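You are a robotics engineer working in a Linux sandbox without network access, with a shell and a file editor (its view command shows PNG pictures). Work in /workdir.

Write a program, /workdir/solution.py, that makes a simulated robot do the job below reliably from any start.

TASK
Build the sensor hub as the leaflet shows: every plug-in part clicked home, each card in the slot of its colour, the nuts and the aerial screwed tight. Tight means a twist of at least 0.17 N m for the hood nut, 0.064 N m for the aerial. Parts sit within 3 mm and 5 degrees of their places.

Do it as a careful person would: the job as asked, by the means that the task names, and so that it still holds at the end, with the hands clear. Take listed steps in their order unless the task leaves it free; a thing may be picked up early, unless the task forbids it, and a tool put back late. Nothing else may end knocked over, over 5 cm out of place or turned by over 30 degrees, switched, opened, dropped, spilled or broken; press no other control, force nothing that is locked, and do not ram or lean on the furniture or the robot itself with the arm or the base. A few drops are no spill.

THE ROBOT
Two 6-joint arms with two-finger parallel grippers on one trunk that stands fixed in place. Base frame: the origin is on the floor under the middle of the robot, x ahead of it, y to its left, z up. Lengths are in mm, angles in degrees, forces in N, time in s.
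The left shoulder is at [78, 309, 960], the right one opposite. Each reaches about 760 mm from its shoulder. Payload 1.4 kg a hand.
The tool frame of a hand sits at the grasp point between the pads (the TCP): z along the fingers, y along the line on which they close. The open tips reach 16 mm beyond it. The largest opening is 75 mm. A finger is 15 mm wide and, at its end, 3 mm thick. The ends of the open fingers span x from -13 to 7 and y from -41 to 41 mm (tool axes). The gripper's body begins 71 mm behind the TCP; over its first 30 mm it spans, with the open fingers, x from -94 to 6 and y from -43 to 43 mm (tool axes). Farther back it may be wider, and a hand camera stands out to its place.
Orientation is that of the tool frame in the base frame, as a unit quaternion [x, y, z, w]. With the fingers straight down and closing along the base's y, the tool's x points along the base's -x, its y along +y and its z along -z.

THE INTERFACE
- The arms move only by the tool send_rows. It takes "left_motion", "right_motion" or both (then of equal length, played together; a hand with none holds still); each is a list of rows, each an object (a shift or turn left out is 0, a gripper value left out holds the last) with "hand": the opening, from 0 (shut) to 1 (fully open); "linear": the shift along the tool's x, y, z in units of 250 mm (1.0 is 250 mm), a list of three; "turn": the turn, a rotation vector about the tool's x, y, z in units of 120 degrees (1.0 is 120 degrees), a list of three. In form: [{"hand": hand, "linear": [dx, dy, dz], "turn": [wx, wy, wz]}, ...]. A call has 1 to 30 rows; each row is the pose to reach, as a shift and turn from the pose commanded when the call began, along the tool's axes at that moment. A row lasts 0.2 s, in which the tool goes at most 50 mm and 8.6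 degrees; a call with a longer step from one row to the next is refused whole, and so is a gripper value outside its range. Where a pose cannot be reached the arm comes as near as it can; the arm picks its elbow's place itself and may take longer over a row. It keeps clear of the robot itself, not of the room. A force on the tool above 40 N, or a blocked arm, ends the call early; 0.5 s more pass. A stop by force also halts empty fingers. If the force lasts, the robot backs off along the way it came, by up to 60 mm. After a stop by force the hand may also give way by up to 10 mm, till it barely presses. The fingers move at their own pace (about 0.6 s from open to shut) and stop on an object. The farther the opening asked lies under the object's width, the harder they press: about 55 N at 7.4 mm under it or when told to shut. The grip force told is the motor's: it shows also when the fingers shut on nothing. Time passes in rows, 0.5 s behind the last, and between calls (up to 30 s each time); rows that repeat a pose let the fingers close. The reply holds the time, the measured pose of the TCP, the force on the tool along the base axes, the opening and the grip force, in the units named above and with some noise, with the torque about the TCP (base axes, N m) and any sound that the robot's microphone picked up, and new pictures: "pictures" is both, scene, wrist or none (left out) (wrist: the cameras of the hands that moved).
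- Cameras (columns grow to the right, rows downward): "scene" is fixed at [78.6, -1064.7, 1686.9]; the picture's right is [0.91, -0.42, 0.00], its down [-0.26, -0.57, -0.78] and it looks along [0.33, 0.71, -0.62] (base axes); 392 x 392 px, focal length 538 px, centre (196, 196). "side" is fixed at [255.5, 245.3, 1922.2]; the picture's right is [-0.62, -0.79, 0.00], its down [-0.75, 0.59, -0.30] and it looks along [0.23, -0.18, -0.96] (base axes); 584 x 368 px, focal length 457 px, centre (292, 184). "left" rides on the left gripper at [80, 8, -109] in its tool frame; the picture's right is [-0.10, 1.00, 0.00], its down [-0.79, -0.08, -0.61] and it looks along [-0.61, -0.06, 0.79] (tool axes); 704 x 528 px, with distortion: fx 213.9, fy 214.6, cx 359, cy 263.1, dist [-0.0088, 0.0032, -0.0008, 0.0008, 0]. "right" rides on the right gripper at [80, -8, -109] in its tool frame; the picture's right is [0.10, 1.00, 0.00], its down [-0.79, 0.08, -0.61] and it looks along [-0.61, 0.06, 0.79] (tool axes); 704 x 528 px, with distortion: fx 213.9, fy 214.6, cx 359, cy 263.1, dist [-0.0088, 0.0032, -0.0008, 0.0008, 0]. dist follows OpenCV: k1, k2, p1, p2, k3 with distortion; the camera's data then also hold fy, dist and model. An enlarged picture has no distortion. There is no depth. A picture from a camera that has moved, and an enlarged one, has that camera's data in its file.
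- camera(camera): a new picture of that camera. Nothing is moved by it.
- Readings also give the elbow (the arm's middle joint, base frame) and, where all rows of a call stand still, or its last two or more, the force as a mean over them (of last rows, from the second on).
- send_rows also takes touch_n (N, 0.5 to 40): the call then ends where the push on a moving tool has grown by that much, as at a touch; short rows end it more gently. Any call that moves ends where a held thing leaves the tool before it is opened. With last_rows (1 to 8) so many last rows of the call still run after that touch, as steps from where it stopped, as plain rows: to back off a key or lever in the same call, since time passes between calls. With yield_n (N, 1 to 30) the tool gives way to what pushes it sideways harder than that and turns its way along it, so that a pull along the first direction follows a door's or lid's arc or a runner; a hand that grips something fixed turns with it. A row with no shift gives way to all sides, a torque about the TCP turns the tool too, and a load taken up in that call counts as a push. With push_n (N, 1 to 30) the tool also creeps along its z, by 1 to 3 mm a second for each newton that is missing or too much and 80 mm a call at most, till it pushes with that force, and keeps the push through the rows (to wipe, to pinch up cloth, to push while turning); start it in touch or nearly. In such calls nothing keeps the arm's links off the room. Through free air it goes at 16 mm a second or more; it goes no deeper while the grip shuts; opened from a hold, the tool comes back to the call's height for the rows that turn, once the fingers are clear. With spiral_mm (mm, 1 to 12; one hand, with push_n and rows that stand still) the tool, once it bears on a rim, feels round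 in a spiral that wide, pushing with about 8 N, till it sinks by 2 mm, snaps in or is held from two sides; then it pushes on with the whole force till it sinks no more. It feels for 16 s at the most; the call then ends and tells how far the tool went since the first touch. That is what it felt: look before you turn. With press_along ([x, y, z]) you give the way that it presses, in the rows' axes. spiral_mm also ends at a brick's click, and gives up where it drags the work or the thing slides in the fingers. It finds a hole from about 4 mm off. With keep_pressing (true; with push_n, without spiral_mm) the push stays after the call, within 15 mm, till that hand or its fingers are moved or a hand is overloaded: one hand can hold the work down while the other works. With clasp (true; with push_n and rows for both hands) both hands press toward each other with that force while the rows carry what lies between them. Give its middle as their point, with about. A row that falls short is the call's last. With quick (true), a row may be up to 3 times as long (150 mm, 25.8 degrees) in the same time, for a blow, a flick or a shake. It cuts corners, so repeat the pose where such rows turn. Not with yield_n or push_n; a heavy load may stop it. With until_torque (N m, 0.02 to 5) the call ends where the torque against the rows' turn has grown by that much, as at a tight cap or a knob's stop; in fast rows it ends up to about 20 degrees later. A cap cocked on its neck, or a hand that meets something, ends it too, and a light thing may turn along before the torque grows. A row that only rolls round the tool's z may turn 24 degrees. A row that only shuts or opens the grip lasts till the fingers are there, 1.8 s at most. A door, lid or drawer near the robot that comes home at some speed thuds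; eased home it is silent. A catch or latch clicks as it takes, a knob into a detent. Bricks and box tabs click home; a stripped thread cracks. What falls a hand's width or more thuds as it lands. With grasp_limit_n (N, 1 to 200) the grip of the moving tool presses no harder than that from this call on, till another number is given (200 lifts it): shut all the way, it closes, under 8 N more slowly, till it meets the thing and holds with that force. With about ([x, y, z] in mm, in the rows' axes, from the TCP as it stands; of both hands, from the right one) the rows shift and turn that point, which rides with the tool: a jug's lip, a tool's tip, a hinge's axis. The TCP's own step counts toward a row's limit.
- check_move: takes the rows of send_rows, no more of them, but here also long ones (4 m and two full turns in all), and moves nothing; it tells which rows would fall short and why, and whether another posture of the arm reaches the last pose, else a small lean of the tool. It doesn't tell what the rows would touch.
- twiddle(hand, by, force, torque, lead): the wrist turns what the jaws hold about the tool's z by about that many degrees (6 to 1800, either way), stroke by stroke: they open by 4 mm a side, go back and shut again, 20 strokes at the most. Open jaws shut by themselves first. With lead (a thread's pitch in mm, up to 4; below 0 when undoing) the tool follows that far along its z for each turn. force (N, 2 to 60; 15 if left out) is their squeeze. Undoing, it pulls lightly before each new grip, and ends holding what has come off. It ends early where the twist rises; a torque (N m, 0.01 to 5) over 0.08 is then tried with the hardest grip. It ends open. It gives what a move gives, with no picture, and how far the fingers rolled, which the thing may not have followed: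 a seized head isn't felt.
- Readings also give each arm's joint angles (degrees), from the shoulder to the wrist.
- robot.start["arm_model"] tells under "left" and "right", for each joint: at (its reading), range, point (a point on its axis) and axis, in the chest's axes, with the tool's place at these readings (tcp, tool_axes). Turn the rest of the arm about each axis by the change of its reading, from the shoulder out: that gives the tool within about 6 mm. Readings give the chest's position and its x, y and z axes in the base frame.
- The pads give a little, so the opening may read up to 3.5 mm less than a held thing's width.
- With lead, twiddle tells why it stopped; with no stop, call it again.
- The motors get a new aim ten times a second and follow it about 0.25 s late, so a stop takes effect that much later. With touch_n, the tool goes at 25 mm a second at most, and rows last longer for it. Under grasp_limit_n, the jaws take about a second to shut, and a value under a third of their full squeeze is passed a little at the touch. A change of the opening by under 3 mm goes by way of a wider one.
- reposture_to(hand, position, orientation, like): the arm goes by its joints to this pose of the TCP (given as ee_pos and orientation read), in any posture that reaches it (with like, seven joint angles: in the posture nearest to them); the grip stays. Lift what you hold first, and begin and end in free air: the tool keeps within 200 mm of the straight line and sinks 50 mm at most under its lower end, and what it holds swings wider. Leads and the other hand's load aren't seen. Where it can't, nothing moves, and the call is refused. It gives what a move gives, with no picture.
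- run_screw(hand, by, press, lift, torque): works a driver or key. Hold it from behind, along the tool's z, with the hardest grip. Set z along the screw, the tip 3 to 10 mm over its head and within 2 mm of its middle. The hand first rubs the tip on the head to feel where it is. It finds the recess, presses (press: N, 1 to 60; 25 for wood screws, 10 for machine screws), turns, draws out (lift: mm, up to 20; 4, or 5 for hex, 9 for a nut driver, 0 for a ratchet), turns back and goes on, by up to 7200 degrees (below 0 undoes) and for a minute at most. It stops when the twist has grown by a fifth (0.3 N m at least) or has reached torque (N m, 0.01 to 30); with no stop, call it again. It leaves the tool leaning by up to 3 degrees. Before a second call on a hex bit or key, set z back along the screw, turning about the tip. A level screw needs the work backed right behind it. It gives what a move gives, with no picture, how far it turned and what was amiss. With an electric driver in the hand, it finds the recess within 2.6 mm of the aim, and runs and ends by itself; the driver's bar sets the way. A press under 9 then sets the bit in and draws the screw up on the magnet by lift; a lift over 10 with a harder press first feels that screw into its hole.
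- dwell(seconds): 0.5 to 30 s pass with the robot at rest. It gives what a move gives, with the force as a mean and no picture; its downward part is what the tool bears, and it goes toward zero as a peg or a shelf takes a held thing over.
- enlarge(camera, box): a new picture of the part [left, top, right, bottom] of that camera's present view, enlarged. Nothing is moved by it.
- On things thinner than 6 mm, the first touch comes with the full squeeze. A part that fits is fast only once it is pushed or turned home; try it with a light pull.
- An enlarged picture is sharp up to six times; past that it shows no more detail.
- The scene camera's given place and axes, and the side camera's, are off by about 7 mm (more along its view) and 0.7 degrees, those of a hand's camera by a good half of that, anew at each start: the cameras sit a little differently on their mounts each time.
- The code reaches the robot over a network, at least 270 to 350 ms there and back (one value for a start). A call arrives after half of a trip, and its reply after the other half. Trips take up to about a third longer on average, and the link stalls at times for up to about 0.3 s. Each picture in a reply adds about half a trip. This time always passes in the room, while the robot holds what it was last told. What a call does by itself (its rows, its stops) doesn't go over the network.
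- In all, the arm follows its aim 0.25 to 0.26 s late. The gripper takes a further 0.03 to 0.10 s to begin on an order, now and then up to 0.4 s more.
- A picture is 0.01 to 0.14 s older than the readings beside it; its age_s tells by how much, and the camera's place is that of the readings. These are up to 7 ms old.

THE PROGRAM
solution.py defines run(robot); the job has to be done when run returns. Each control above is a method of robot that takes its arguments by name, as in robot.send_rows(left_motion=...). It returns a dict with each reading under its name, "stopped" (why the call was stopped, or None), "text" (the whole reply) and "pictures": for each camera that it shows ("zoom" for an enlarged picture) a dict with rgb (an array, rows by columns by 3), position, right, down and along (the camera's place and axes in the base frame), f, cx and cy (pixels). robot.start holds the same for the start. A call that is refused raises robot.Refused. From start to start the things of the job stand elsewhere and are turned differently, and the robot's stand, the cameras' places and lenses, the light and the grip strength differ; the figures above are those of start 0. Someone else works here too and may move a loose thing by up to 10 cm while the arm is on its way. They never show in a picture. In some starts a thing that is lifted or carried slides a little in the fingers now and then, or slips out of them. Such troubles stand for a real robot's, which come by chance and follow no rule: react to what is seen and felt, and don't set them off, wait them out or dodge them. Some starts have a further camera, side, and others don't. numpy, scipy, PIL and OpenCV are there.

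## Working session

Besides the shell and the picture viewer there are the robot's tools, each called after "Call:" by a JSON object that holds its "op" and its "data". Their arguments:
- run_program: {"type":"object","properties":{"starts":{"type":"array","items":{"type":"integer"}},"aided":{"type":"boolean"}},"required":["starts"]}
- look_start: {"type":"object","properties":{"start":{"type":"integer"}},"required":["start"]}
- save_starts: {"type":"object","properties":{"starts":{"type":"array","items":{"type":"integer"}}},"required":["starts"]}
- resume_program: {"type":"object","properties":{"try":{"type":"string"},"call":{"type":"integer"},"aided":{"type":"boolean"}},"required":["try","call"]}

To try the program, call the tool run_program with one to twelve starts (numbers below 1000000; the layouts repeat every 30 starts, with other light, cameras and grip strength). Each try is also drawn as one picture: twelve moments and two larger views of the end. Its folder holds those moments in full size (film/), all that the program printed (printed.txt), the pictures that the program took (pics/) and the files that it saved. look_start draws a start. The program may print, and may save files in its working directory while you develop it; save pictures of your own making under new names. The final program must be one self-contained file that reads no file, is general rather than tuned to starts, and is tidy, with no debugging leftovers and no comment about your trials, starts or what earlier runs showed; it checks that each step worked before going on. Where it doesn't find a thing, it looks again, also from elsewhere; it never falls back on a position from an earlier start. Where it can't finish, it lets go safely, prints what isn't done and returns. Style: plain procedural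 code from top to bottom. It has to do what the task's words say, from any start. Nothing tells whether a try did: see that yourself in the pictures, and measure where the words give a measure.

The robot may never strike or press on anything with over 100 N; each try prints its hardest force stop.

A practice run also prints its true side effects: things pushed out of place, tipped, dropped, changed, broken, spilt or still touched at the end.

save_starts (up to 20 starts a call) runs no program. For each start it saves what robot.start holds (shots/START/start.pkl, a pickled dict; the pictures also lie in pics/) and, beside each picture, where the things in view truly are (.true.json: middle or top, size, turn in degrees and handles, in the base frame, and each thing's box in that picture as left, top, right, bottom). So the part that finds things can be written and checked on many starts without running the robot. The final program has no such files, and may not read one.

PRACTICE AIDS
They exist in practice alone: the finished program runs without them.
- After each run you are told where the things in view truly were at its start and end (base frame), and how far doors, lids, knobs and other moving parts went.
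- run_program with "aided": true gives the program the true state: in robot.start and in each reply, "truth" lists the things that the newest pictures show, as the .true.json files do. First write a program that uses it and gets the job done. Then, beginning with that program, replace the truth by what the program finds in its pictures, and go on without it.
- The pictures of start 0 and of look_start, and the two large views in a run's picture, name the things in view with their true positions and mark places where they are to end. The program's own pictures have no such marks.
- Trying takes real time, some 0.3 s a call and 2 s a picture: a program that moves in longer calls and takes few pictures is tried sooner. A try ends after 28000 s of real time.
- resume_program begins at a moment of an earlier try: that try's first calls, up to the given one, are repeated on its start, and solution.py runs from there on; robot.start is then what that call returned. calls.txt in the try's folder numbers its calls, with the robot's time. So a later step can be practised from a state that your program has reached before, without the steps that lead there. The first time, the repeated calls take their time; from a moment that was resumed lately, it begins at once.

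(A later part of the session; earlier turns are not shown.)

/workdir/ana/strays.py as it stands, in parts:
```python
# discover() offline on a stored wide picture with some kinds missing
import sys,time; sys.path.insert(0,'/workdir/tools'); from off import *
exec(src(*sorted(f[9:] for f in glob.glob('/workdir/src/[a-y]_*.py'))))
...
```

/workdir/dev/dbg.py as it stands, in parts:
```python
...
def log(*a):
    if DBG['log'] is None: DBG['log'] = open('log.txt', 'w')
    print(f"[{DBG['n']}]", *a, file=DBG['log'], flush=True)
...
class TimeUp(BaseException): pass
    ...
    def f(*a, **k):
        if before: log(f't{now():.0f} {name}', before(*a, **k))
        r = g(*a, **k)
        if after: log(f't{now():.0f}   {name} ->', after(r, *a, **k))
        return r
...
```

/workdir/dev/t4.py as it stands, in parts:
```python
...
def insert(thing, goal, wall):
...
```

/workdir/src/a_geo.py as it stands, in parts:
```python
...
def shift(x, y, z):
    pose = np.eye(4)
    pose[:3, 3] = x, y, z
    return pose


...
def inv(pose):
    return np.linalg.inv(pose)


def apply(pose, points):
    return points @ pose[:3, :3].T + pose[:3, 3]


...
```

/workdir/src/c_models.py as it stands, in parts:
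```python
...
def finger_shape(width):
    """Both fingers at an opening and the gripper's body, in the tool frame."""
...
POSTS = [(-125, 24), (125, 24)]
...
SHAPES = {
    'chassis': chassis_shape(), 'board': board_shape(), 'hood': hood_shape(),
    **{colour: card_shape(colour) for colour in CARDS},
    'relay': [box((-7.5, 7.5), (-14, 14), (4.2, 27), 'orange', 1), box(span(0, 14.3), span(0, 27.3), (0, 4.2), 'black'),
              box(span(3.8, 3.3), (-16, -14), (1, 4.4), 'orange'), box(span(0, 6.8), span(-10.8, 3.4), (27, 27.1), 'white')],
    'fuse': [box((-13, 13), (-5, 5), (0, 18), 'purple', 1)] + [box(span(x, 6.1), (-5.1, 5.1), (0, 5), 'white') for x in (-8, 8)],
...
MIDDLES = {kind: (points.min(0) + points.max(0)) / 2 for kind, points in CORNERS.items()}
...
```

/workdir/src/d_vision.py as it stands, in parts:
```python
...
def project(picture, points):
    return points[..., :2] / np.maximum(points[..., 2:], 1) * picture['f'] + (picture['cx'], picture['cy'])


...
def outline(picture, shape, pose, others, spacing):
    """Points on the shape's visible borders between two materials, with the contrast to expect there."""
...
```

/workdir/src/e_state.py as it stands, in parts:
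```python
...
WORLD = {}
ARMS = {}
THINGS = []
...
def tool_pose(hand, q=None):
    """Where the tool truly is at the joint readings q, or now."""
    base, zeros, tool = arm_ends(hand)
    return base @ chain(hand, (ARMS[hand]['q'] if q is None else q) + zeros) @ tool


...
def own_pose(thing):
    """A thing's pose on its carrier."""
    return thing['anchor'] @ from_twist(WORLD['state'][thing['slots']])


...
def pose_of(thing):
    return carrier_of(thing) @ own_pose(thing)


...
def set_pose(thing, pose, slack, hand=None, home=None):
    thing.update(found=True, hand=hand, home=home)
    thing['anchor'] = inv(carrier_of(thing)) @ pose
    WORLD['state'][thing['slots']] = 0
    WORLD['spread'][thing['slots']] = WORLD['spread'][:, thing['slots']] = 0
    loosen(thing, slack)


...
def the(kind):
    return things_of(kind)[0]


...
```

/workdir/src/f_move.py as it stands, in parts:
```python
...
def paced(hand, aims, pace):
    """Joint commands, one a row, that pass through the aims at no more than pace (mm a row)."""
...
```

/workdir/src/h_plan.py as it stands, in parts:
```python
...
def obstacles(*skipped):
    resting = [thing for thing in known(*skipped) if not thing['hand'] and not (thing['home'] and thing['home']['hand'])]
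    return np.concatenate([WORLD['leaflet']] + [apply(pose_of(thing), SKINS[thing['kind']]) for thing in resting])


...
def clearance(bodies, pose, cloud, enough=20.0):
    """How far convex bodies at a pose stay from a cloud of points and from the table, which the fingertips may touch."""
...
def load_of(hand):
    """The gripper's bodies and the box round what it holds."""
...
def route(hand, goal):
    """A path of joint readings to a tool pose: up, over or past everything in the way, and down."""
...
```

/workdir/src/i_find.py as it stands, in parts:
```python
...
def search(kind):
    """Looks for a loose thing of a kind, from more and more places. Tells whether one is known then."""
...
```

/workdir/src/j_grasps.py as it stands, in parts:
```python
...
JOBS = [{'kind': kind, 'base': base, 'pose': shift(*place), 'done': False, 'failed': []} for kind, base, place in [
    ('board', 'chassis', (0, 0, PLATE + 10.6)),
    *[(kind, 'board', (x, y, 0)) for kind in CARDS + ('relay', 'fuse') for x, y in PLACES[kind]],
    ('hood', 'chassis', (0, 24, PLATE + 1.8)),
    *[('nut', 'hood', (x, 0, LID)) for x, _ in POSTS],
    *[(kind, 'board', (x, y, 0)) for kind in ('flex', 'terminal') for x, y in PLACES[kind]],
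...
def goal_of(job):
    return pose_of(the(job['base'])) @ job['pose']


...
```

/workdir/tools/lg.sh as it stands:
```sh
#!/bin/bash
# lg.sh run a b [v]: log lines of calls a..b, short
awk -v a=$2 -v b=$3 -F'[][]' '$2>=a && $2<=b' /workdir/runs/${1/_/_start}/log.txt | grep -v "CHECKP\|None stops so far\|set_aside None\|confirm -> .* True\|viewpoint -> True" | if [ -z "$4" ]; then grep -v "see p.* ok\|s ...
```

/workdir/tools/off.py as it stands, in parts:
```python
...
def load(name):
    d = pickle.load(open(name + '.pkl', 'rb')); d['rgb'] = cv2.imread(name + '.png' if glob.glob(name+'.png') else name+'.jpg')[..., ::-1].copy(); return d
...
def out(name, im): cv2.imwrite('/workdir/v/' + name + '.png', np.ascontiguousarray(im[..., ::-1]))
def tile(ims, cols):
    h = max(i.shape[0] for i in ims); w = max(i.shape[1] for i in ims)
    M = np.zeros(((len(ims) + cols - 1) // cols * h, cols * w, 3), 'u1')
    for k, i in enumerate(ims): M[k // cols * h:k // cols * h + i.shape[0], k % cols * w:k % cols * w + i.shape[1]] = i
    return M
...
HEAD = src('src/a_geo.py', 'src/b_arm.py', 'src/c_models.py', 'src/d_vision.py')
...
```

```bash
cd /workdir; export OMP_NUM_THREADS=1 OPENBLAS_NUM_THREADS=1; f(){ echo "== $1"; W=125 tools/lg.sh $1 $2 $3 v | grep -E "see .* flex|line_up|NO|tuck_in|has_ent|push_home|pick " ; }; f 029_300 786 795; f 029_300 806 815; f 029_318 919 928; f 029_318 939 948; f 029_318 1054 1063; f 029_319 982 990
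```

```text
== 029_300
[786] t1715 pick -> True width 22.7
[786] t1715 line_up right flex goal [363.1 54.6 768.1] y-90.8 l0.2
[788] see p788 r flex ok sh 0.68 chi 3 srch 21 d [0.2 -0.5 0.8 -2.9 -0.7 -0.2] sd [0.5 3.2 1.6 2.1 1.7 2 ] 0.1s
[789] t1724 line_up -> ['right'] [-1.3 -1.2 13.8 -0.3 -0 0.3] q[54 41 89 30 112 51]
[790] see p790 r flex NO sh 0.53 chi 21 srch 21 d [0.1 -1.1 2.7 7.5 0.5 -0.4] sd [0.5 3 2.1 1.8 1.7 2.2] 0.1s
[790] see p790 r flex NO sh 0.62 chi -1 srch 65 d [0.4 -3.2 4.1 9.5 0.3 -2.9] sd [0.6 2.9 2.2 1.8 1.7 2 ] 0.1s
[792] see p792 r flex ok sh 0.50 chi 17 srch 36 d [-0 2.5 -2.2 -5.6 -0.6 2 ] sd [0.5 3.4 1.3 1.8 1.6 1.8] 0.1s
== 029_300
[806] t1754 pick -> True width 23.0
[806] t1754 line_up right flex goal [363 55 768.1] y-90.8 l0.3
[808] see p808 r flex ok sh 0.70 chi 8 srch 21 d [0.2 1.4 1.4 -3.2 -0.9 0.6] sd [0.5 3.3 1.6 2.1 1.7 1.9] 0.1s
[809] t1762 line_up -> ['right'] [-0.7 -0.2 13.7 -0.2 0.1 -0.1] q[54 41 89 29 113 51]
[810] see p810 r flex NO sh 0.61 chi 39 srch 21 d [0.6 -5.7 4.6 8.3 -0.4 2.8] sd [0.5 3 2.1 1.8 1.7 2.1] 0.1s
[810] see p810 r flex NO sh 0.61 chi -1 srch 64 d [1.4 -18.4 11.1 13.4 -0.3 4.2] sd [0.5 2.6 2.1 1.7 1.7 1.8] 0.1s
[812] see p812 r flex ok sh 0.58 chi 6 srch 36 d [0.2 0.5 -0.1 -1.6 -0.6 2.7] sd [0.5 3.3 1.5 1.8 1.7 1.8] 0.2s
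== 029_318
[919] t1937 pick -> True width 10.9
[919] t1937 line_up left flex goal [373.7 101.2 767.7] y-91.6 l0.4
[921] see p921 l chassis NO sh 0.91 chi 64 srch 12 d [2.7 -0.2 -1.4 -0.3 0.6 -0 ] sd [4.8 10.6 56.1 16.3 20.4 3.6] 0.2s
[921] see p921 l flex ok sh 0.55 chi 3 srch 22 d [0.7 -0.1 -0.3 0.2 2.3 1.2] sd [4 0.9 5.9 1.7 1.7 1.8] 0.1s
[922] t1948 line_up -> ['left'] [0.4 -0.2 13 0.2 0.1 -0.1] q[38 35 99 45 90 -55]
[923] see p923 l chassis NO sh 0.93 chi 79 srch 11 d [2.3 0.3 -1 -0.5 0.6 0.1] sd [4.1 10.4 51.4 13.2 18.5 3.6] 0.2s
[923] see p923 l flex NO sh 0.43 chi -1 srch 22 d [-0.8 0.4 1.7 0.4 -0.8 1.7] sd [3.9 0.9 5.9 1.7 1.8 1.9] 0.1s
[923] see p923 l flex NO sh 0.45 chi -1 srch 68 d [-4.9 -0.1 -0.1 4 -13.4 -6.7] sd [2.2 0.8 7.1 1.6 1.7 1.7] 0.2s
[925] see p925 l flex ok sh 0.82 chi 4 srch 38 d [-0 0.2 3.5 0.3 -3.8 -0.6] sd [3.7 1.1 5.7 2.1 2.1 2.1] 0.1s
== 029_318
[939] t1984 pick -> True width 22.7
[939] t1984 line_up right flex goal [373.5 101.7 767.6] y-91.6 l0.4
[941] see p941 r flex ok sh 0.76 chi 3 srch 21 d [0.1 -1.2 1.4 -3.1 -0.6 0.2] sd [0.5 3.3 1.5 2 1.7 2.1] 0.1s
[942] t1993 line_up -> ['right'] [1.4 0.1 12.4 -0.3 -0.2 0.2] q[56 51 71 41 112 52]
[943] see p943 r flex NO sh 0.50 chi 28 srch 21 d [0 1.3 1.7 7.6 0.2 0.6] sd [0.5 3.2 2 1.9 1.7 2.4] 0.2s
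[943] see p943 r flex NO sh 0.59 chi -1 srch 64 d [0.3 -1.3 3.2 10.4 0.5 -2.3] sd [0.6 3 2.1 1.8 1.7 2 ] 0.2s
[945] see p945 r flex ok sh 0.58 chi 10 srch 36 d [-0.2 3 -2 -4.5 -0.7 0.2] sd [0.5 3.4 1.2 1.8 1.6 1.8] 0.1s
== 029_318
[1054] t2249 pick -> True width 12.9
[1054] t2249 line_up left flex goal [370.9 37.4 767.8] y-91.7 l0.3
[1056] see p1056 l board NO sh 0.55 chi -1 srch 14 d [0.7 0.4 0.3 0.7 -0.2 0.2] sd [0.9 0.2 1.7 0.8 0.3 0.2] 0.7s
[1056] see p1056 l flex ok sh 0.52 chi 8 srch 22 d [1.1 1.2 -3.2 2.4 3.3 1.8] sd [4.2 1.1 5.8 1.7 1.8 1.8] 0.2s
[1057] t2260 line_up -> ['left'] [-0.5 -0.4 12.2 0.1 0.1 -0.1] q[44 44 85 50 90 -48]
[1058] see p1058 l flex NO sh 0.45 chi -1 srch 21 d [0.3 0.5 0 1.9 0.5 1.8] sd [4.1 1 5.8 1.6 1.8 1.7] 0.2s
[1058] see p1058 l flex NO sh 0.33 chi -1 srch 68 d [12 0.5 2.8 0.5 -22.4 7.7] sd [1.8 1.1 7 1.7 1.7 1.7] 0.2s
[1060] see p1060 l flex ok sh 0.51 chi 14 srch 37 d [-0.3 1.1 2.5 2.7 -1.7 2.4] sd [3.8 1.1 5.6 1.7 1.7 1.7] 0.1s
== 029_319
[982] t2143 pick -> True width 10.9
[982] t2143 line_up right flex goal [419.5 -8.4 768.1] y-86.6 l0.1
[984] see p984 r chassis NO sh 0.95 chi 58 srch 12 d [-0.8 1.9 -0.7 -0.1 0.6 0.2] sd [31.1 9.3 74.8 5.3 43.3 5.5] 0.2s
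[984] see p984 r flex ok sh 0.65 chi 10 srch 21 d [3.8 0.2 5.9 -0.3 5 -0.4] sd [2.7 0.6 5 1.6 1.7 1.7] 0.1s
[985] t2151 line_up -> ['right'] [-0.5 -0.8 13.9 0.1 0 0.1] q[44 63 50 69 90 -50]
[986] see p986 r chassis NO sh 0.97 chi 55 srch 13 d [-0.5 1.8 -0.5 -0.3 0.5 0.3] sd [21.7 7.4 52.7 3.6 30.7 4.1] 0.1s
[986] see p986 r flex NO sh 0.58 chi 24 srch 21 d [0.7 -0.4 1.9 -0.1 -2.5 -0.4] sd [3.2 0.6 4.9 1.7 1.8 1.8] 0.1s
[986] see p986 r flex NO sh 0.56 chi -1 srch 68 d [0.7 -0.4 1.6 -0.2 -2.8 -0.4] sd [3.3 0.6 4.9 1.7 1.8 1.8] 0.1s
[989] see p989 r flex NO sh 0.67 chi 31 srch 34 d [-0.8 -0.1 1.2 -0.1 -0.5 0.9] sd [3.5 0.7 5.1 1.7 1.7 1.7] 0.1s
[989] see p989 r flex ok sh 0.67 chi 0 srch 118 d [-1.1 -0.2 1.2 -0.1 0.2 1 ] sd [3.4 0.7 5.1 1.7 1.7 1.7] 0.1s
```

```bash
cd /workdir; export OMP_NUM_THREADS=1 OPENBLAS_NUM_THREADS=1; python3 - <<'E'
import subprocess,sys
sys.argv=['x']
sys.path.insert(0,'/workdir/tools')
from off import *
exec(HEAD)
items=[('029_310',741),('029_310',747),('029_309',891),('029_309',893),('029_300',788),('029_300',790),('029_318',921),('029_318',923),('029_318',941),('029_318',943),('029_319',984),('029_319',986)]
ims=[];S=370;kind='flex'
for run,n in items:
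    d=load(f"/workdir/runs/{run.replace('_','_start')}/p{n:04d}"); f=[f for f in d['fits'] if f['kind']==kind][0]
    c=apply(f['guess'],MIDDLES[kind]); u=project(d,c); r=28*d['f']/c[2]; k=S/2/r
    M=np.array([[k,0,S/2-k*u[0]],[0,k,S/2-k*u[1]]]); im=cv2.warpAffine((255*(d['rgb']/255.)**(1/1.5)).astype('u1'),M,(S,S),flags=cv2.INTER_CUBIC)
    oth=[(SHAPES[x] if x else finger_shape(d['width']),P) for x,P,l in f['others'] if x or l==9]
    for key,col in (('guess',(255,0,0)),('pose',(0,255,255))):
      for p in project(d,apply(f[key],outline(d,SHAPES[kind],f[key],oth,5/k)[0])):
        p=(M@[*p,1]).astype(int)
        if (p>=0).all() and (p<S-1).all(): im[p[1]:p[1]+2,p[0]]=col
    cv2.putText(im,f"{run} {n} {f['share']:.2f}",(3,14),0,.45,(255,255,0),1); ims.append(im)
out('a',tile(ims,4))
E
```

```text
(no output)
```

View /workdir/v/a.png

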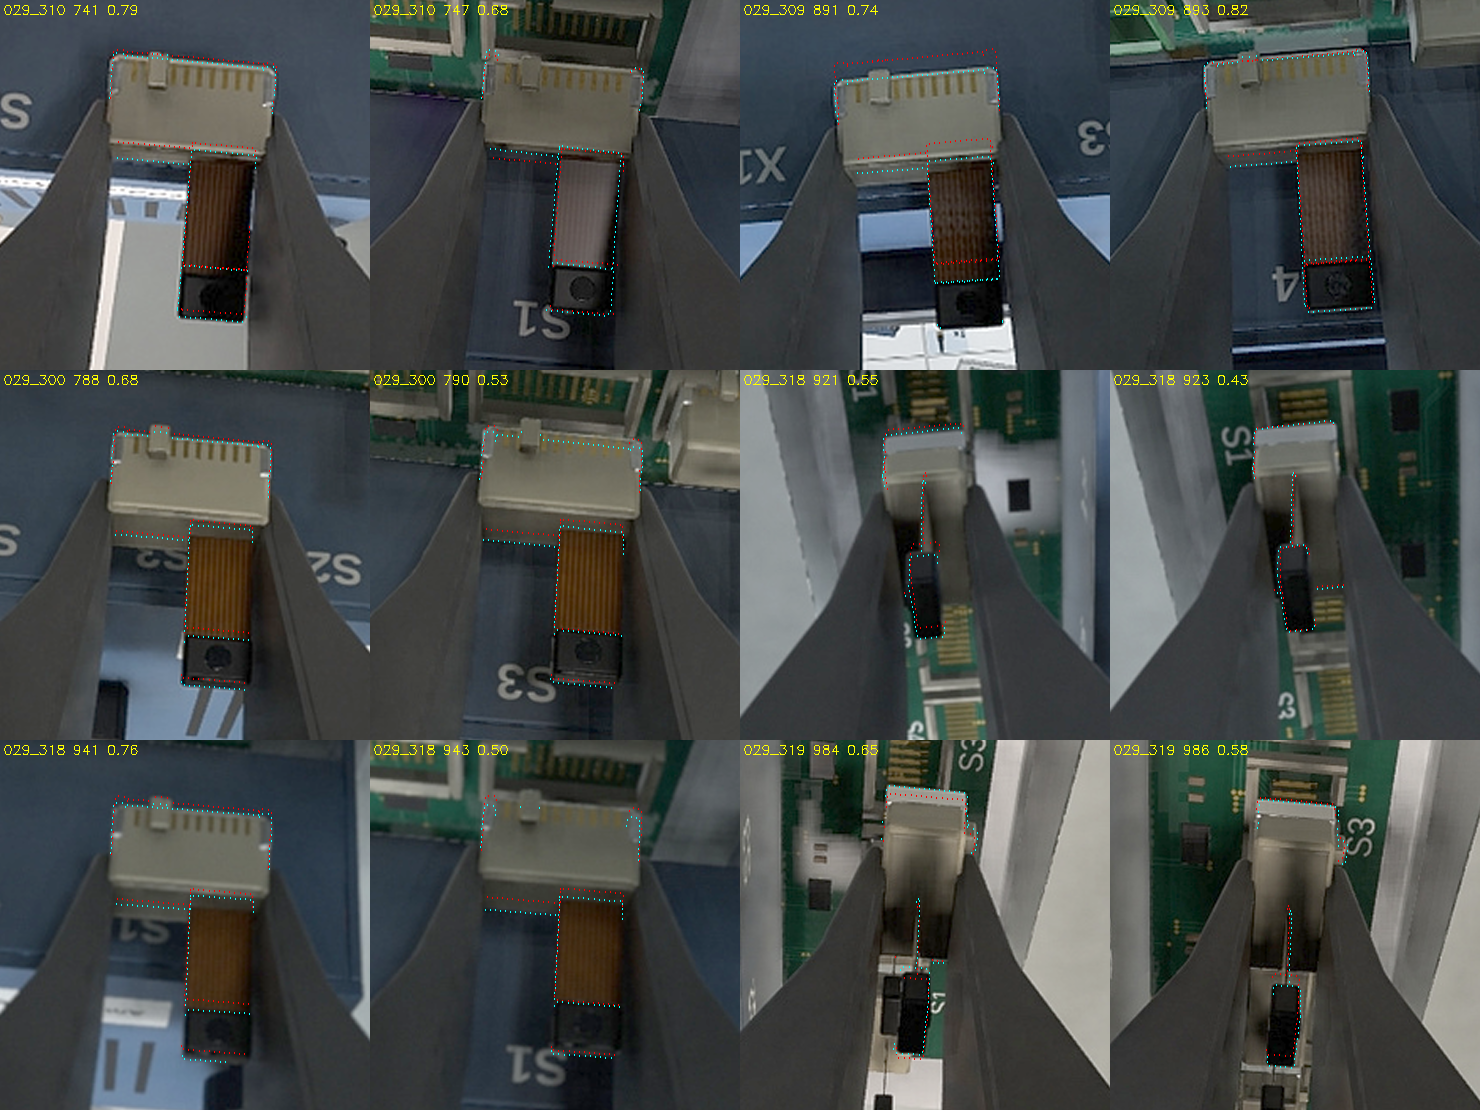

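```bash
cd /workdir; cat > ana/slides.py <<'E'
import glob,re,sys
for d in sorted(sum((glob.glob(f'runs/{r}_start*') for r in sys.argv[1:]),[])):
    try: L=open(d+'/log.txt').read().split('\n')
    except: continue
    phase=''; pick=''; out=[]
    for a,b in zip(L,L[1:]):
        m=re.search(r' pick (left|right) (\w+) (\w+) (w\d+) open\d+ tilt(\d+)',a)
        if m: pick=f'{m[4]}t{m[5]}'; phase='pick'
        m=re.search(r't\d+ (line_up|put_down|hand_over|tuck_in|screw_home) ',a)
        if m: phase=m[1]
        if re.search(r'line_up ->',a): phase='low'
        if re.search(r'lower_in ->|tuck_in ->',a): phase='after'
        m=re.search(r'see p(\d+) (.) (\w+) NO sh (\S+) chi (\S+)',a); n=re.search(r'see p(\d+) (.) (\w+) ok sh (\S+) chi \S+ srch \S+ d (\[.*?\])',b)
        if m and n and m[1]==n[1] and m[3]==n[3] and m[3]!='chassis' and phase in ('line_up','put_down','hand_over','low'):
            v=[float(x) for x in n[5][1:-1].split()]
            if max(map(abs,v[:3]))>2 or max(map(abs,v[3:]))>3: print(d[5:].replace('_start','_'),m[1],m[2],m[3],pick,phase,m[4],m[5],n[4],[round(x) for x in v])
E
python3 ana/slides.py 025 026 029 | head -70
```

```text
025_181 414 l blue w56t2 put_down 0.78 29 0.78 [2, 2, 0, 2, -3, 4]
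025_195 371 r fuse w10t0 put_down 0.49 -1 0.92 [-2, 0, -3, 0, -14, 3]
025_195 410 l fuse w26t20 line_up 0.43 -1 0.70 [0, -13, -7, -35, -1, 0]
025_214 299 r flex w24t28 low 0.78 60 0.73 [-1, 7, -1, 5, 2, -1]
025_218 284 r flex w24t28 low 0.74 51 0.68 [0, 4, 0, 5, 0, -3]
025_252 193 l hood w18t0 line_up 0.95 34 0.95 [4, 0, 0, 1, 0, -1]
026_272 225 r board w56t60 low 0.63 -1 0.63 [0, 2, -3, 0, 0, 0]
026_279 157 l nut w12t0 put_down 0.84 43 0.84 [3, 8, 3, -1, -2, -5]
026_289 294 r hood w18t36 low 0.81 272 0.78 [0, -1, -4, 0, 0, 0]
029_300 827 r flex w24t43 line_up 0.85 60 0.84 [0, -3, 3, 18, 0, -2]
029_300 832 r flex w24t43 low 0.62 22 0.68 [1, 0, -2, -25, -3, -3]
029_309 264 l blue w12t52 put_down 0.92 39 0.91 [-5, -1, 1, 0, 9, 0]
029_309 893 l flex w24t43 low 0.82 52 0.85 [0, -1, 2, 15, 0, -2]
029_309 967 l flex w24t28 low 0.79 23 0.79 [0, 0, 3, 8, 0, -4]
029_309 1110 l aerial w15t1 low 0.86 22 0.86 [0, 2, -1, 1, 1, -1]
029_310 741 r flex w24t48 line_up 0.79 61 0.78 [0, -1, 2, 18, 0, 0]
029_310 747 r flex w24t48 low 0.68 26 0.77 [0, -3, 0, -12, 0, -4]
029_314 279 l hood w40t59 put_down 0.91 34 0.91 [3, 6, 0, 0, 0, 0]
029_318 1008 r flex w24t28 low 0.68 31 0.74 [0, -1, 3, 11, 0, -2]
029_319 549 r fuse w10t20 low 0.98 23 0.91 [0, 0, 1, 0, 4, 0]
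029_332 516 r hood w56t36 line_up 0.85 32 0.85 [0, 1, -6, 1, 0, 0]
029_361 273 l blue w56t1 put_down 0.70 31 0.73 [-1, 4, 0, 6, 1, 0]
029_361 583 r relay w28t24 put_down 0.54 133 0.69 [2, -6, 4, 2, 1, 4]
029_361 644 l relay w27t20 put_down 0.76 57 0.76 [3, -2, 3, 1, 1, 4]
029_361 747 l hood w18t36 line_up 0.78 56 0.78 [2, -8, 3, 2, -1, -2]
029_361 751 l hood w18t36 line_up 0.93 34 0.99 [8, -1, 2, 0, 0, 1]
029_361 756 r hood w18t36 put_down 0.86 281 0.86 [-7, 1, -3, 0, 6, -1]
029_367 113 l blue w13t0 put_down 0.84 35 0.84 [-3, 1, 3, 0, 7, 0]
029_367 128 l yellow w12t0 put_down 0.87 53 0.87 [-6, 1, 2, 0, 10, 0]
029_367 177 r board w22t9 line_up 0.76 46 0.76 [0, -1, -2, 0, 0, 0]
029_367 283 l blue w56t11 low 0.69 65 0.69 [3, 0, 2, -1, -5, -1]
029_367 475 r relay w28t0 put_down 0.22 -1 0.69 [-7, 4, 13, 2, 16, 1]
029_367 1096 r hood w18t43 put_down 0.88 379 0.92 [0, 0, -5, 0, 0, 0]
029_373 65 l red w12t0 put_down 0.89 40 0.88 [-4, 0, 2, 0, 8, 0]
029_373 97 r relay w15t10 put_down 0.76 73 0.76 [-4, -2, 6, 0, 0, 1]
029_373 113 r fuse w26t0 put_down 0.88 56 0.87 [-4, -2, 4, 0, 0, 1]
029_373 129 r nut w24t0 put_down 0.66 45 0.74 [-4, -4, 8, -3, 0, 1]
029_373 665 r red w56t1 put_down 0.73 31 0.76 [0, 2, -1, 3, 0, 0]
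029_376 485 l relay w28t28 put_down 0.81 25 0.79 [7, -1, -3, 0, -5, 1]
029_376 692 l fuse w10t20 low 0.80 169 0.78 [0, 0, -9, -2, -20, 2]
029_376 781 r fuse w19t0 put_down 0.51 34 0.69 [5, -2, 2, -1, -1, 12]
029_376 854 r hood w56t20 put_down 0.93 29 0.88 [-2, 0, 3, 2, 0, 0]
029_376 876 l hood w56t31 line_up 0.86 22 0.87 [0, 0, -3, 0, 0, 0]
```

```bash
cd /workdir; export OMP_NUM_THREADS=1 OPENBLAS_NUM_THREADS=1; W=135 tools/lg.sh 029_318 250 345 v | grep -v -E "settle ->|chassis ok|viewpoint" | head -64
```

```text
[250] t508 bear -> [1.1 4.3 0.3] F[2 1 7]
[250] t508 lower_in -> [0.4 1.1 4.3 0.2 0 -0.2]
[251] see p251 r board ok sh 0.74 chi 9 srch 30 d [1.4 1 -0.9 0.1 -0 0 ] sd [0.7 0.4 0.8 0.2 0.3 0.2] 0.6s
[251] see p251 r blue ok sh 0.59 chi 3 srch 14 d [-0.6 0 -1 0.1 -1.3 -0 ] sd [1.7 0.4 0.9 0.8 0.9 0.9] 0.2s
[252] see p252 l board ok sh 0.76 chi 2 srch 15 d [-0.2 -0.1 -0.1 -0.1 -0.1 0 ] sd [1.7 1.4 1 0.2 0.2 0.2] 0.7s
[252] see p252 l blue NO sh 0.54 chi 23 srch 16 d [0.5 -0.8 -1.4 -0.6 -0.2 -0.6] sd [4.6 5.2 2.4 1 1.1 1.2] 0.2s
[252] t508 has_entered -> blue True [-0.7 0.1 5.2 0.2 -0.3 -0.2]
[253] > send_rows None heard: snap
[253] t515 push_home -> True [-1.3 -1 0.4 0.2 -0.2 -0 ]
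[255] t518 do_job -> blue DONE=True cpu 119
[255] t518 do_job ===== yellow [-67 20]
[255] t518 pick left yellow fit w32 open48 tilt6 at [475.3 552.3 741.2] y148.1 l5.6 q[-34 56 65 61 96 113]
[258] see p258 l yellow ok sh 0.83 chi 5 srch 6 d [4.8 3.9 5.1 0.2 -1.2 -0.1] sd [1.4 0.4 3.3 0.7 0.7 0.7] 0.1s
[260] see p260 l yellow ok sh 0.80 chi 3 srch 47 d [-0.6 -0.9 -0.2 -0.2 -0.4 -0.2] sd [1.3 0.4 2.5 0.7 0.7 0.7] 0.2s
[260] t534 feel_bench False dz 0.0 chi -1.0
[262] t537 close_on -> True width 31.1 of 32.0
[263] t539 pick -> True width 31.1
[263] t539 line_up left yellow goal [440.3 71.5 766.7] y-91.0 l0.1
[269] see p269 l board ok sh 0.71 chi 25 srch 20 d [6 -0.6 1.4 -0.2 -0.2 -0.1] sd [0.7 0.4 1.5 0.4 0.3 0.2] 0.5s
[269] see p269 l chassis NO sh 0.82 chi 64 srch 15 d [0.1 0 -0.7 -0.8 -1.2 -0.6] sd [0.4 0.4 1.6 0.2 0.3 0.2] 0.2s
[269] see p269 l yellow ok sh 0.87 chi 3 srch 52 d [-4.5 0.8 2 1 2 -0.2] sd [1.3 0.4 2.1 0.8 0.7 0.7] 0.2s
[270] see p270 r board ok sh 0.84 chi 4 srch 28 d [-2.4 0.8 -1.1 -0.1 -0.1 0.5] sd [2 1.1 1.7 0.2 0.2 0.2] 0.5s
[270] see p270 r yellow ok sh 0.70 chi 10 srch 22 d [-3.8 1.1 -0.1 -0.1 3.5 0.7] sd [4.8 3.2 4.2 0.9 0.9 0.9] 0.2s
[272] t562 line_up -> [] [-65.2 -5.2 45.8 -0.8 13.1 1.2] q[34 48 66 72 98 -56]
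[272] t562 set_aside yellow
[272] t562 put_down left [426 204 740] y90.0 l0.0
[277] see p277 l yellow ok sh 0.84 chi 2 srch 28 d [0 -0.2 0.4 -0.3 -0.9 -0.1] sd [1.3 0.3 2.1 0.7 0.7 0.7] 0.2s
[279] t581 bear -> [1.4 0.4 0.4] F[-2 -0 2]
[282] t584 lose yellow [425 204 762]
[282] t584 confirm -> yellow False
[284] see p284 l yellow ok sh 0.81 chi 0 srch 6 d [-2.3 -0.1 -1.3 0 -0 -0 ] sd [2.1 0.3 1.2 0.7 0.8 0.7] 0.1s
[284] recog p284 yellow 12 YES [425 183 743] 90 80 1.4s
[284] t584 check_board begin
[286] see p286 l board ok sh 0.77 chi 0 srch 30 d [0.5 0.1 -0 -0.5 -0.3 0 ] sd [0.9 1.1 0.9 0.2 0.2 0.2] 0.7s
[289] see p289 r board ok sh 0.84 chi 2 srch 17 d [-1.7 -0.6 -0.4 -0.3 0.1 0.3] sd [1.4 0.6 1.5 0.3 0.2 0.2] 0.4s
[289] t604 check_board -> True
[289] t604 pick left yellow give w56 open72 tilt21 at [425.3 204.5 738.9] y89.7 l79.6 q[15 38 108 28 70 -75]
[292] see p292 l yellow ok sh 0.91 chi 0 srch 6 d [0.2 -0.6 0.7 0.3 1.2 -0.1] sd [1.9 0.3 1.1 0.8 0.8 0.8] 0.1s
[292] t615 pick -> False width 71.8
[292] t615 pick left yellow give w56 open72 tilt20 at [424.7 203.9 738.9] y-90.7 l80.8 q[16 38 108 28 72 -74]
[294] see p294 l yellow ok sh 0.92 chi 1 srch 6 d [-0.3 0 -0.4 -0.1 0.1 -0 ] sd [1.9 0.3 1 0.8 0.8 0.8] 0.1s
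[296] see p296 l yellow ok sh 0.89 chi 6 srch 59 d [-0.3 0.4 -1.7 -0.3 0.3 0.1] sd [1.6 0.3 1.2 0.7 0.7 0.8] 0.2s
[298] t624 bear -> [0.4 5.5 0.2] F[-1 2 7]
[298] t624 feel_bench True dz -0.6 chi 1.0
[299] t626 close_on -> True width 54.6 of 56.0
[300] t628 pick -> True width 54.6
[300] t628 hand_over left
[301] see p301 l yellow ok sh 0.88 chi 0 srch 85 d [-1 -0.1 -0.3 -0.3 0.4 -0.7] sd [1.4 0.3 1.3 0.8 0.7 0.8] 0.2s
[303] see p303 l yellow ok sh 0.78 chi 3 srch 52 d [-1.1 -0.1 -0.8 0 -0.2 -0.3] sd [1.4 0.3 1.3 0.8 0.7 0.8] 0.2s
[305] see p305 r yellow ok sh 0.65 chi 4 srch 43 d [-1.7 1.9 -0 1.8 -0 -0.5] sd [0.8 4.6 4.2 1 0.9 1 ] 0.3s
[307] see p307 r yellow ok sh 0.59 chi 2 srch 32 d [-0.3 1.4 -0.1 1.4 -0.1 -0.4] sd [0.7 4.1 3.1 1 1 1.1] 0.2s
[310] t645 close_on -> True width 11.3 of 12.0
[312] t648 hand_over -> True
[312] t648 line_up right yellow goal [440 70.2 766.9] y-91.0 l0.1
[316] see p316 r board ok sh 0.86 chi 5 srch 28 d [-1.8 -0.7 0.7 -0.5 -0.3 0.2] sd [0.3 0.8 0.9 0.2 0.2 0.2] 0.6s
[316] see p316 r yellow ok sh 0.70 chi 7 srch 43 d [0.8 -8 0.9 -7.5 0.1 -0.8] sd [0.7 4.6 2.2 1 0.9 1 ] 0.2s
[317] see p317 l board ok sh 0.77 chi 3 srch 22 d [2.8 -0.3 -1 -0.2 -0.3 -0.1] sd [2.1 0.3 0.9 0.2 0.2 0.2] 0.5s
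[317] see p317 l yellow NO sh 0.83 chi 26 srch 29 d [2.7 5.7 0.4 5.5 -1.6 -0.5] sd [3.4 1 1 0.7 1 0.9] 0.2s
[318] t665 line_up -> ['right', 'left'] [-0.9 -1 29.2 -0.3 -0.1 0.2] q[49 49 67 40 114 43]
[319] see p319 r board ok sh 0.85 chi 2 srch 20 d [-0.6 0 0.9 0.1 0.1 -0.1] sd [0.2 0.8 0.7 0.2 0.2 0.2] 0.4s
[319] see p319 r yellow ok sh 0.51 chi 9 srch 32 d [2.4 -2.5 0.6 -0.5 -2.4 -2.2] sd [0.8 4.5 2.2 1 0.9 1 ] 0.1s
[320] see p320 l board ok sh 0.76 chi 3 srch 16 d [1.5 0.3 -0.5 -0 -0.3 0.1] sd [2.1 0.3 1 0.2 0.2 0.2] 0.5s
[320] see p320 l yellow NO sh 0.81 chi 42 srch 24 d [2 6.4 -1.4 5.8 0.5 0.6] sd [3.4 0.9 1.2 0.7 0.9 0.8] 0.2s
[326] t679 bear -> [1.9 13.3 1 ] F[-3 -2 6]
```

```bash
cd /workdir; export OMP_NUM_THREADS=1 OPENBLAS_NUM_THREADS=1; awk -F'[][]' '$2>=263 && $2<=272' runs/029_start318/log.txt | grep -v " see " | cut -c1-330; grep -h "out of reach" runs/029_start*/log.txt | sed 's/.*(row [0-9]*: //' | cut -c1-50 | sed 's/;.*//' | sort | uniq -c; cat src/h_plan.py
```

```text
[263] t539   pick -> True width 31.1
[263] t539 line_up left yellow goal [440.3  71.5 766.7] yaw -91.0 lean 0.1
[267] t550   viewpoint -> True
[272] t562   settle -> [72.  17.5 13.1] F[2. 8. 4.]
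[272] t562   line_up -> [] [-65.2  -5.2  45.8  -0.8  13.1   1.2] q[ 34.  48.  66.  72.  98. -56.]
[272] t562 set_aside yellow
[272] t562 put_down left [426. 204. 740.] yaw 90.0 lean 0.0
      2 joint 4 at its end (1 is at the shoulder)
      4 the arm would meet the robot's body


# ---------------------------------------------------------------- ways through free space

PARKED = {hand: shift(250, 520 * s, 1000) @ pointing(40 * s, 10) for hand, s in SIDE.items()}
GRIPPERS = {}
BULGES = np.array([(x, side * y, z) for x, y, z in ((-140, 36, -205), (-140, 36, -132), (-96, 62, -80), (96, 24, -110)) for side in (-1, 1)])


def gripper(opening):
    key = round(opening)
    if key not in GRIPPERS:
        GRIPPERS[key] = finger_shape(key) + WRIST
    return GRIPPERS[key]


def obstacles(*skipped):
    resting = [thing for thing in known(*skipped) if not thing['hand'] and not (thing['home'] and thing['home']['hand'])]
    return np.concatenate([WORLD['leaflet']] + [apply(pose_of(thing), SKINS[thing['kind']]) for thing in resting])


def boxed(points, low, high):
    x, y, z = points.T
    return points[(x > low[0]) & (x < high[0]) & (y > low[1]) & (y < high[1]) & (z > low[2]) & (z < high[2])]


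def clearance(bodies, pose, cloud, enough=20.0):
    """How far convex bodies at a pose stay from a cloud of points and from the table, which the fingertips may touch."""
    points = np.array([body['points'] for body in bodies])
    lows, highs = apply(pose, points).min(1), apply(pose, points).max(1)
    gap = min(enough, (lows[:, 2] - TABLE + 3 * (points[:, 0, 2] > 0)).min())
    near = boxed(cloud, lows.min(0) - gap, highs.max(0) + gap)
    for body, low, high in zip(bodies, lows, highs):
        if len(near) and len(close := boxed(near, low - gap, high + gap)):
            gap = min(gap, (body['planes'] @ inv(pose) @ np.vstack([close.T, np.ones(len(close))])).max(0).min())
    return gap


def load_of(hand):
    """The gripper's bodies and the box round what it holds."""
    thing, bodies = ARMS[hand]['held'], gripper(ARMS[hand]['width'])
    if thing is None:
        return bodies
    corners = CORNERS[thing['kind']]
    return bodies + [solid(apply(own_pose(thing), box(*zip(corners.min(0), corners.max(0)), 'black')['points']), 'black')]


def reach_cost(hand, poses):
    """What it costs to have the tool at poses: more near the joints' limits, near the trunk, and with the arm stretched or folded."""
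    q = joints_for(hand, poses)
    spare, elbow, rear = leeway(q), q[..., 2], (poses[..., 0, :3] @ BULGES.T).min(-1) + poses[..., 0, 3]
    excesses = (12 - spare) / 8, (np.abs(elbow - 105) - 40) / 30, (52 - elbow) / 9, (185 - rear) / 25, (q[..., 0] - 56) / 8
    cost = sum(np.maximum(0, excess) ** 2 for excess in excesses)
    return np.where((spare > 2.5) & (rear > 150) & (q[..., 0] < 68), cost, np.inf)


def raised(pose, height):
    return shift(0, 0, height) @ pose


def approach_cost(hand, poses, height=20):
    """What it costs to bring the tool down to poses from a height above them."""
    return np.maximum(reach_cost(hand, poses), reach_cost(hand, raised(poses, height)))


def limited(q):
    return np.clip(q, LOWEST + 1, HIGHEST - 1)


def route(hand, goal):
    """A path of joint readings to a tool pose: up, over or past everything in the way, and down."""
    start, bodies, cloud = tool_pose(hand), load_of(hand), np.concatenate([obstacles(), arm_points(OTHER[hand])])
    far = norm(twist(inv(start) @ goal) * (1, 1, 1, 2, 2, 2)) > 90
    needed = min(15, clearance(bodies, start, cloud) - 1, clearance(bodies, goal, cloud) - 1)
    points, best = np.concatenate([body['points'] for body in bodies]), None
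    for height, inward in itertools.product(range(int(TABLE), 1061, 30), (0, 70, 140)[:1 + 2 * far]):
        up, down = ([limited(joints_for(hand, shift(0, 0, z - pose[2, 3]) @ pose))
                     for z in np.linspace(pose[2, 3], max(height, pose[2, 3]), int(max(0, height - pose[2, 3]) / 45 + 1.99))]
                    for pose in (start, goal))
        middle = tool_pose(hand, (up[-1] + down[-1]) / 2)
        middle = shift(*inward * unit((shoulder(hand) - middle)[:3, 3] * (1, 1, 0))) @ middle
        if inward and reach_cost(hand, middle) > 6:
            continue
        stops = [up[-1]] + [joints_for(hand, middle)] * (inward > 0) + [down[-1]]
        across = [tool_pose(hand, q) for a, b in zip(stops, stops[1:]) for q in np.linspace(a, b, int(np.abs(a - b).max() / 3) + 3)]
        gap = min(apply(pose, points)[:, 2].min() for pose in across) - TABLE - 45 if far else 20
        if gap > 0:
            gap = min(clearance(bodies, pose, cloud) for pose in across) - (15 if far else needed)
        if best is None or gap > best[0] + 1:
            best = gap, up[1:] + stops[1:-1] + down[::-1]
        if best[0] > -1:
            break
    return best[1]


def edge_points(bodies):
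    return np.concatenate([np.linspace(body['points'][a], body['points'][b], 7) for body in bodies for a, b, _, _ in body['edges']])


def arm_points(hand, q=None):
    """Points over an arm's gripper and along its links, now or at the joint readings q."""
    q = ARMS[hand]['q'] if q is None else q
    elbow = apply(shoulder(hand) @ turn(0, 0, -SIDE[hand] * q[0]) @ shift(20, 0, 0) @ turn(0, q[1], 0), vec(0, 0, 264))
    links = np.linspace(elbow, apply(tool_pose(hand, q), vec(-80, 0, -166)), 12)
    links = (links[:, None] + 35 * np.vstack([np.eye(3), -np.eye(3)])).reshape(-1, 3)
    return np.concatenate([links, apply(tool_pose(hand, q), edge_points(load_of(hand)))])


def arm_gap(hand, q, other_q=None):
    """How far an arm at the joint readings q stays from the other one."""
    return cKDTree(arm_points(OTHER[hand], other_q)).query(arm_points(hand, q), distance_upper_bound=100)[0].min()


def park(hand):
    if norm(tool_pose(hand)[:3, 3] - PARKED[hand][:3, 3]) > 40:
        travel(hand, PARKED[hand], alone=False)


def travel(hand, goal, opening=None, alone=True):
    """Goes to a pose through free air. Unless both hands are to work together, the other one makes way first."""
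    if alone:
        park(OTHER[hand])
    if not follow(hand, route(hand, goal), opening=opening):
        holding(hand)
        follow(hand, route(hand, goal), opening=opening)


def viewpoint(hand, target, distance, steep=45, heading=None, working=None):
    """A tool pose from which the hand's camera sees a point past its own fingers, the other arm and the things.

    If the other arm is to work at the point, with the joint readings working, the view runs across its camera's."""
    outward = np.degrees(np.arctan2(*(target - shoulder(hand)[:3, 3])[1::-1]))
    options, other_view = [], unit(target - camera_pose(OTHER[hand], working)[:3, 3]) * (working is not None)
    for yaw, tilt, far in itertools.product(outward + np.arange(-90, 91, 15), range(-20, 51, 10), distance * vec(1, 1.25, 1.6, 2.2)):
        pose = shift(*target) @ pointing(yaw, tilt) @ inv(shift(*lens(hand)[:3, 3] + far * vec(-0.31, 0, 0.95)))
        if (reach := reach_cost(hand, pose)) < np.inf:
            options.append((far / distance * 2 + abs(tilt + 18 - steep) / 30 + abs(wrap(yaw - (outward if heading is None else heading))) / 60
                            + reach / 4 + 5 * (other_view @ pose[:3, :3] @ vec(-0.31, 0, 0.95)) ** 4, pose))
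    cloud, other = obstacles(), cKDTree(arm_points(OTHER[hand], working))
    tall = cKDTree(cloud[cloud[:, 2] > target[2] + 20])
    for _, pose in sorted(options, key=first):
        sight = np.linspace((pose @ lens(hand))[:3, 3], target, 60)
        if (other.query(sight[:-int(3600 / distance)])[0].min() > 15 and tall.query(sight)[0].min() > 8
                and clearance(load_of(hand), pose, cloud, 25) > 20
                and all(arm_gap(hand, joints_for(hand, pose), q) > 70 for q in (None, working))):
            return pose
    return None
```

```bash
cd /workdir; python3 - <<'E'
import pickle,numpy as np
np.set_printoptions(precision=1,suppress=True,linewidth=200)
C=pickle.load(open('runs/029_start318/calls.pkl','rb'))
for n in range(263,275):
    name,kw,r,a=C[n-1]
    if name!='enlarge': print(n,name,r.get('time'),r.get('stopped'),'L',r.get('left_ee_pos'),r.get('left_contact_force'),a['left']['q'],a['left']['aim'],'R',r.get('right_ee_pos'))
E
sed -n 268,274p runs/029_start318/calls.txt | cut -c1-260; cat src/b_arm.py | head -30
```

```text
263 send_rows 538.7 None L [477.4, 552.3, 837.2] [-0.3, 0.2, -1.4] [-33.7  52.4  60.4  69.1  96.3 113.2] [-33.7  51.2  60.   69.8  96.5 113.2] R [253.4, -518.2, 995.4]
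264 send_rows 545.9 None L [450.3, 131.3, 870.3] [-2.5, 3.1, -1.4] [ 28.6  47.9  62.7  71.7  93.7 -40.4] [ 29.7  46.7  62.   70.6  91.3 -40.4] R [253.1, -518.1, 995.4]
265 send_rows 547.5 None L [444.0, 119.2, 877.3] [6.1, 7.4, -2.3] [ 33.3  47.8  62.8  74.7  98.2 -56.1] [ 36.3  46.3  62.1  70.7  90.9 -56.2] R [252.9, -518.0, 995.3]
266 reposture_to 548.6 None L [443.8, 123.0, 878.6] [-2.4, 2.7, -0.7] [ 33.2  47.9  62.6  75.4  99.1 -56.1] [ 33.3  47.7  62.8  74.7  98.2 -56.1] R [253.0, -517.9, 995.3]
267 send_rows 550.1 None L [444.1, 118.4, 879.0] [-2.4, 10.6, -4.5] [ 33.5  47.9  62.3  75.   98.4 -55.6] [ 36.3  46.4  61.   69.8  90.9 -55.3] R [252.8, -518.0, 995.3]
268 send_rows 555.8 None L [443.8, 117.1, 880.0] [-0.3, 7.2, -0.9] [ 33.6  47.8  62.1  75.2  98.4 -55.7] [ 36.3  46.4  61.   69.8  90.9 -55.3] R [306.1, -141.8, 1009.5]
271 reposture_to 559.9 None L [444.0, 120.7, 881.2] [1.1, 0.0, 0.2] [ 33.5  47.8  62.2  75.6  99.1 -55.7] [ 33.6  47.7  62.1  75.2  98.4 -55.7] R [305.9, -141.8, 1009.1]
272 send_rows 562.1 None L [439.4, 119.1, 864.5] [1.6, 7.6, 4.3] [ 33.7  47.9  65.6  72.4  98.2 -56.2] [ 35.6  48.8  66.4  63.6  87.2 -56.6] R [305.8, -141.8, 1009.1]
273 send_rows 566.4 None L [439.1, 119.1, 863.9] [2.0, 8.4, 2.8] [ 33.6  47.9  65.7  72.3  98.  -56.2] [ 35.6  48.8  66.4  63.6  87.2 -56.6] R [254.1, -517.7, 996.8]
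274 reposture_to 568.5 None L [440.9, 123.7, 865.6] [1.9, -1.0, 1.5] [ 33.4  47.8  65.8  72.5  99.  -56.1] [ 33.6  47.8  65.7  72.3  98.  -56.2] R [254.4, -517.6, 996.8]
268 555.8 s send_rows
269 556.1 s enlarge
270 557.6 s enlarge
271 559.9 s reposture_to
272 562.1 s send_rows
273 566.4 s send_rows
274 568.5 s reposture_to


# ---------------------------------------------------------------- kinematics

LOWEST = vec(-148, -88, 30, -88, 2, -118)
HIGHEST = vec(173, 118, 175, 88, 178, 118)
STIFFNESS = vec(80, 80, 80, 20, 10, 10)


def shoulder(hand):
    return shift(60, 300 * SIDE[hand], 960)


def chain(hand, q):
    """The tool's pose seen from the shoulder."""
    s = SIDE[hand]
    return (turn(0, 0, -s * q[0]) @ shift(20, 0, 0) @ turn(0, q[1], 0) @ shift(0, 0, 264)
            @ turn(0, q[2] - 90, 0) @ shift(245, 0, 60) @ turn(0, q[3], 0) @ shift(74, 0, 0)
            @ turn(0, 0, s * (q[4] - 90)) @ turn(-s * q[5], 0, 0) @ turn(0, 90, 0) @ shift(44, 0, 166.3))


def unchain(hand, pose):
    """The joint angles for tool poses seen from the shoulder. Out of reach, the elbow comes out straight."""
    x, y, z, place = (pose[..., :3, i] for i in range(4))
    wrist = place - 166.3 * z - 44 * x
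    heading = np.arctan2(wrist[..., 1], wrist[..., 0])
    ahead = np.stack([np.cos(heading), np.sin(heading), 0 * heading], -1)
    aside = np.stack([-np.sin(heading), np.cos(heading), 0 * heading], -1)
    swing = np.arcsin(np.clip((z * aside).sum(-1), -1, 1))
    pitch = np.arctan2(-z[..., 2], (z * ahead).sum(-1))
```

```bash
cd /workdir; export OMP_NUM_THREADS=1 OPENBLAS_NUM_THREADS=1; cat > ana/rt.py <<'E'
import sys,pickle,glob,numpy as np
exec(''.join(open(f).read() for f in sorted(glob.glob('src/[a-y]_*.py'))))
np.set_printoptions(precision=0,suppress=True,linewidth=200)
w,a,t,n=pickle.load(open('runs/029_start318/ck_j01.pkl','rb')); WORLD.update(w); ARMS.update(a); THINGS[:]=t
C=pickle.load(open('runs/029_start318/calls.pkl','rb'))
card=the('yellow'); ARMS['left']['q']=C[261][3]['left']['q']; ARMS['left']['width']=31.1; ARMS['right']['q']=C[261][3]['right']['q']
set_pose(card,pose_of(card),np.zeros(6),'left'); ARMS['left']['held']=card; ARMS['left']['q']=C[262][3]['left']['q']
goal=goal_of(JOBS[2])@shift(0,0,55)@inv(own_pose(card))
print('chassis',pose_of(the('chassis'))[:3,3],'posts',apply(pose_of(the('chassis')),np.array([(*p,95.7) for p in POSTS])))
p=route('left',goal); cloud=obstacles()
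for q in p: print(q,tool_pose('left',q)[:3,3],(tool_pose('left',q)@own_pose(card))[:3,3],round(clearance(load_of('left'),tool_pose('left',q),cloud)))
aims=paced('left',[ARMS['left']['q'],*p],42)
for q in aims[-12:]: print('  ',q,(tool_pose('left',q)@own_pose(card))[:3,3],round(clearance(load_of('left'),tool_pose('left',q),cloud)))
E
python3 ana/rt.py
```

```text
chassis [419.   5. 740.] posts [[ 445.  129.  835.]
 [ 441. -121.  835.]]
[-34.  51.  53.  78.  96. 113.] [479. 547. 879.] [476. 552. 821.] 20
[-34.  53.  41.  87.  96. 113.] [482. 550. 920.] [480. 555. 862.] 20
[ 36.  48.  50.  81.  91. -56.] [444.  71. 920.] [440.  72. 862.] 20
[ 36.  48.  59.  71.  91. -56.] [444.  71. 880.] [440.  72. 822.] 16
   [14. 50. 47. 83. 92. -3.] [474. 203. 864.] 20
   [16. 50. 47. 83. 92. -9.] [471. 191. 864.] 20
   [ 18.  49.  48.  82.  92. -14.] [468. 179. 864.] 20
   [ 21.  49.  48.  82.  92. -19.] [465. 166. 864.] 20
   [ 23.  49.  48.  82.  92. -25.] [462. 154. 863.] 20
   [ 25.  49.  48.  82.  92. -30.] [459. 141. 863.] 20
   [ 27.  49.  49.  82.  91. -35.] [456. 128. 863.] 20
   [ 29.  49.  49.  81.  91. -40.] [453. 114. 863.] 20
   [ 32.  49.  49.  81.  91. -46.] [449. 100. 862.] 20
   [ 34.  48.  50.  81.  91. -51.] [445.  86. 862.] 20
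   [ 36.  48.  50.  81.  91. -56.] [440.  72. 862.] 20
   [ 36.  48.  59.  71.  91. -56.] [440.  72. 822.] 16
```

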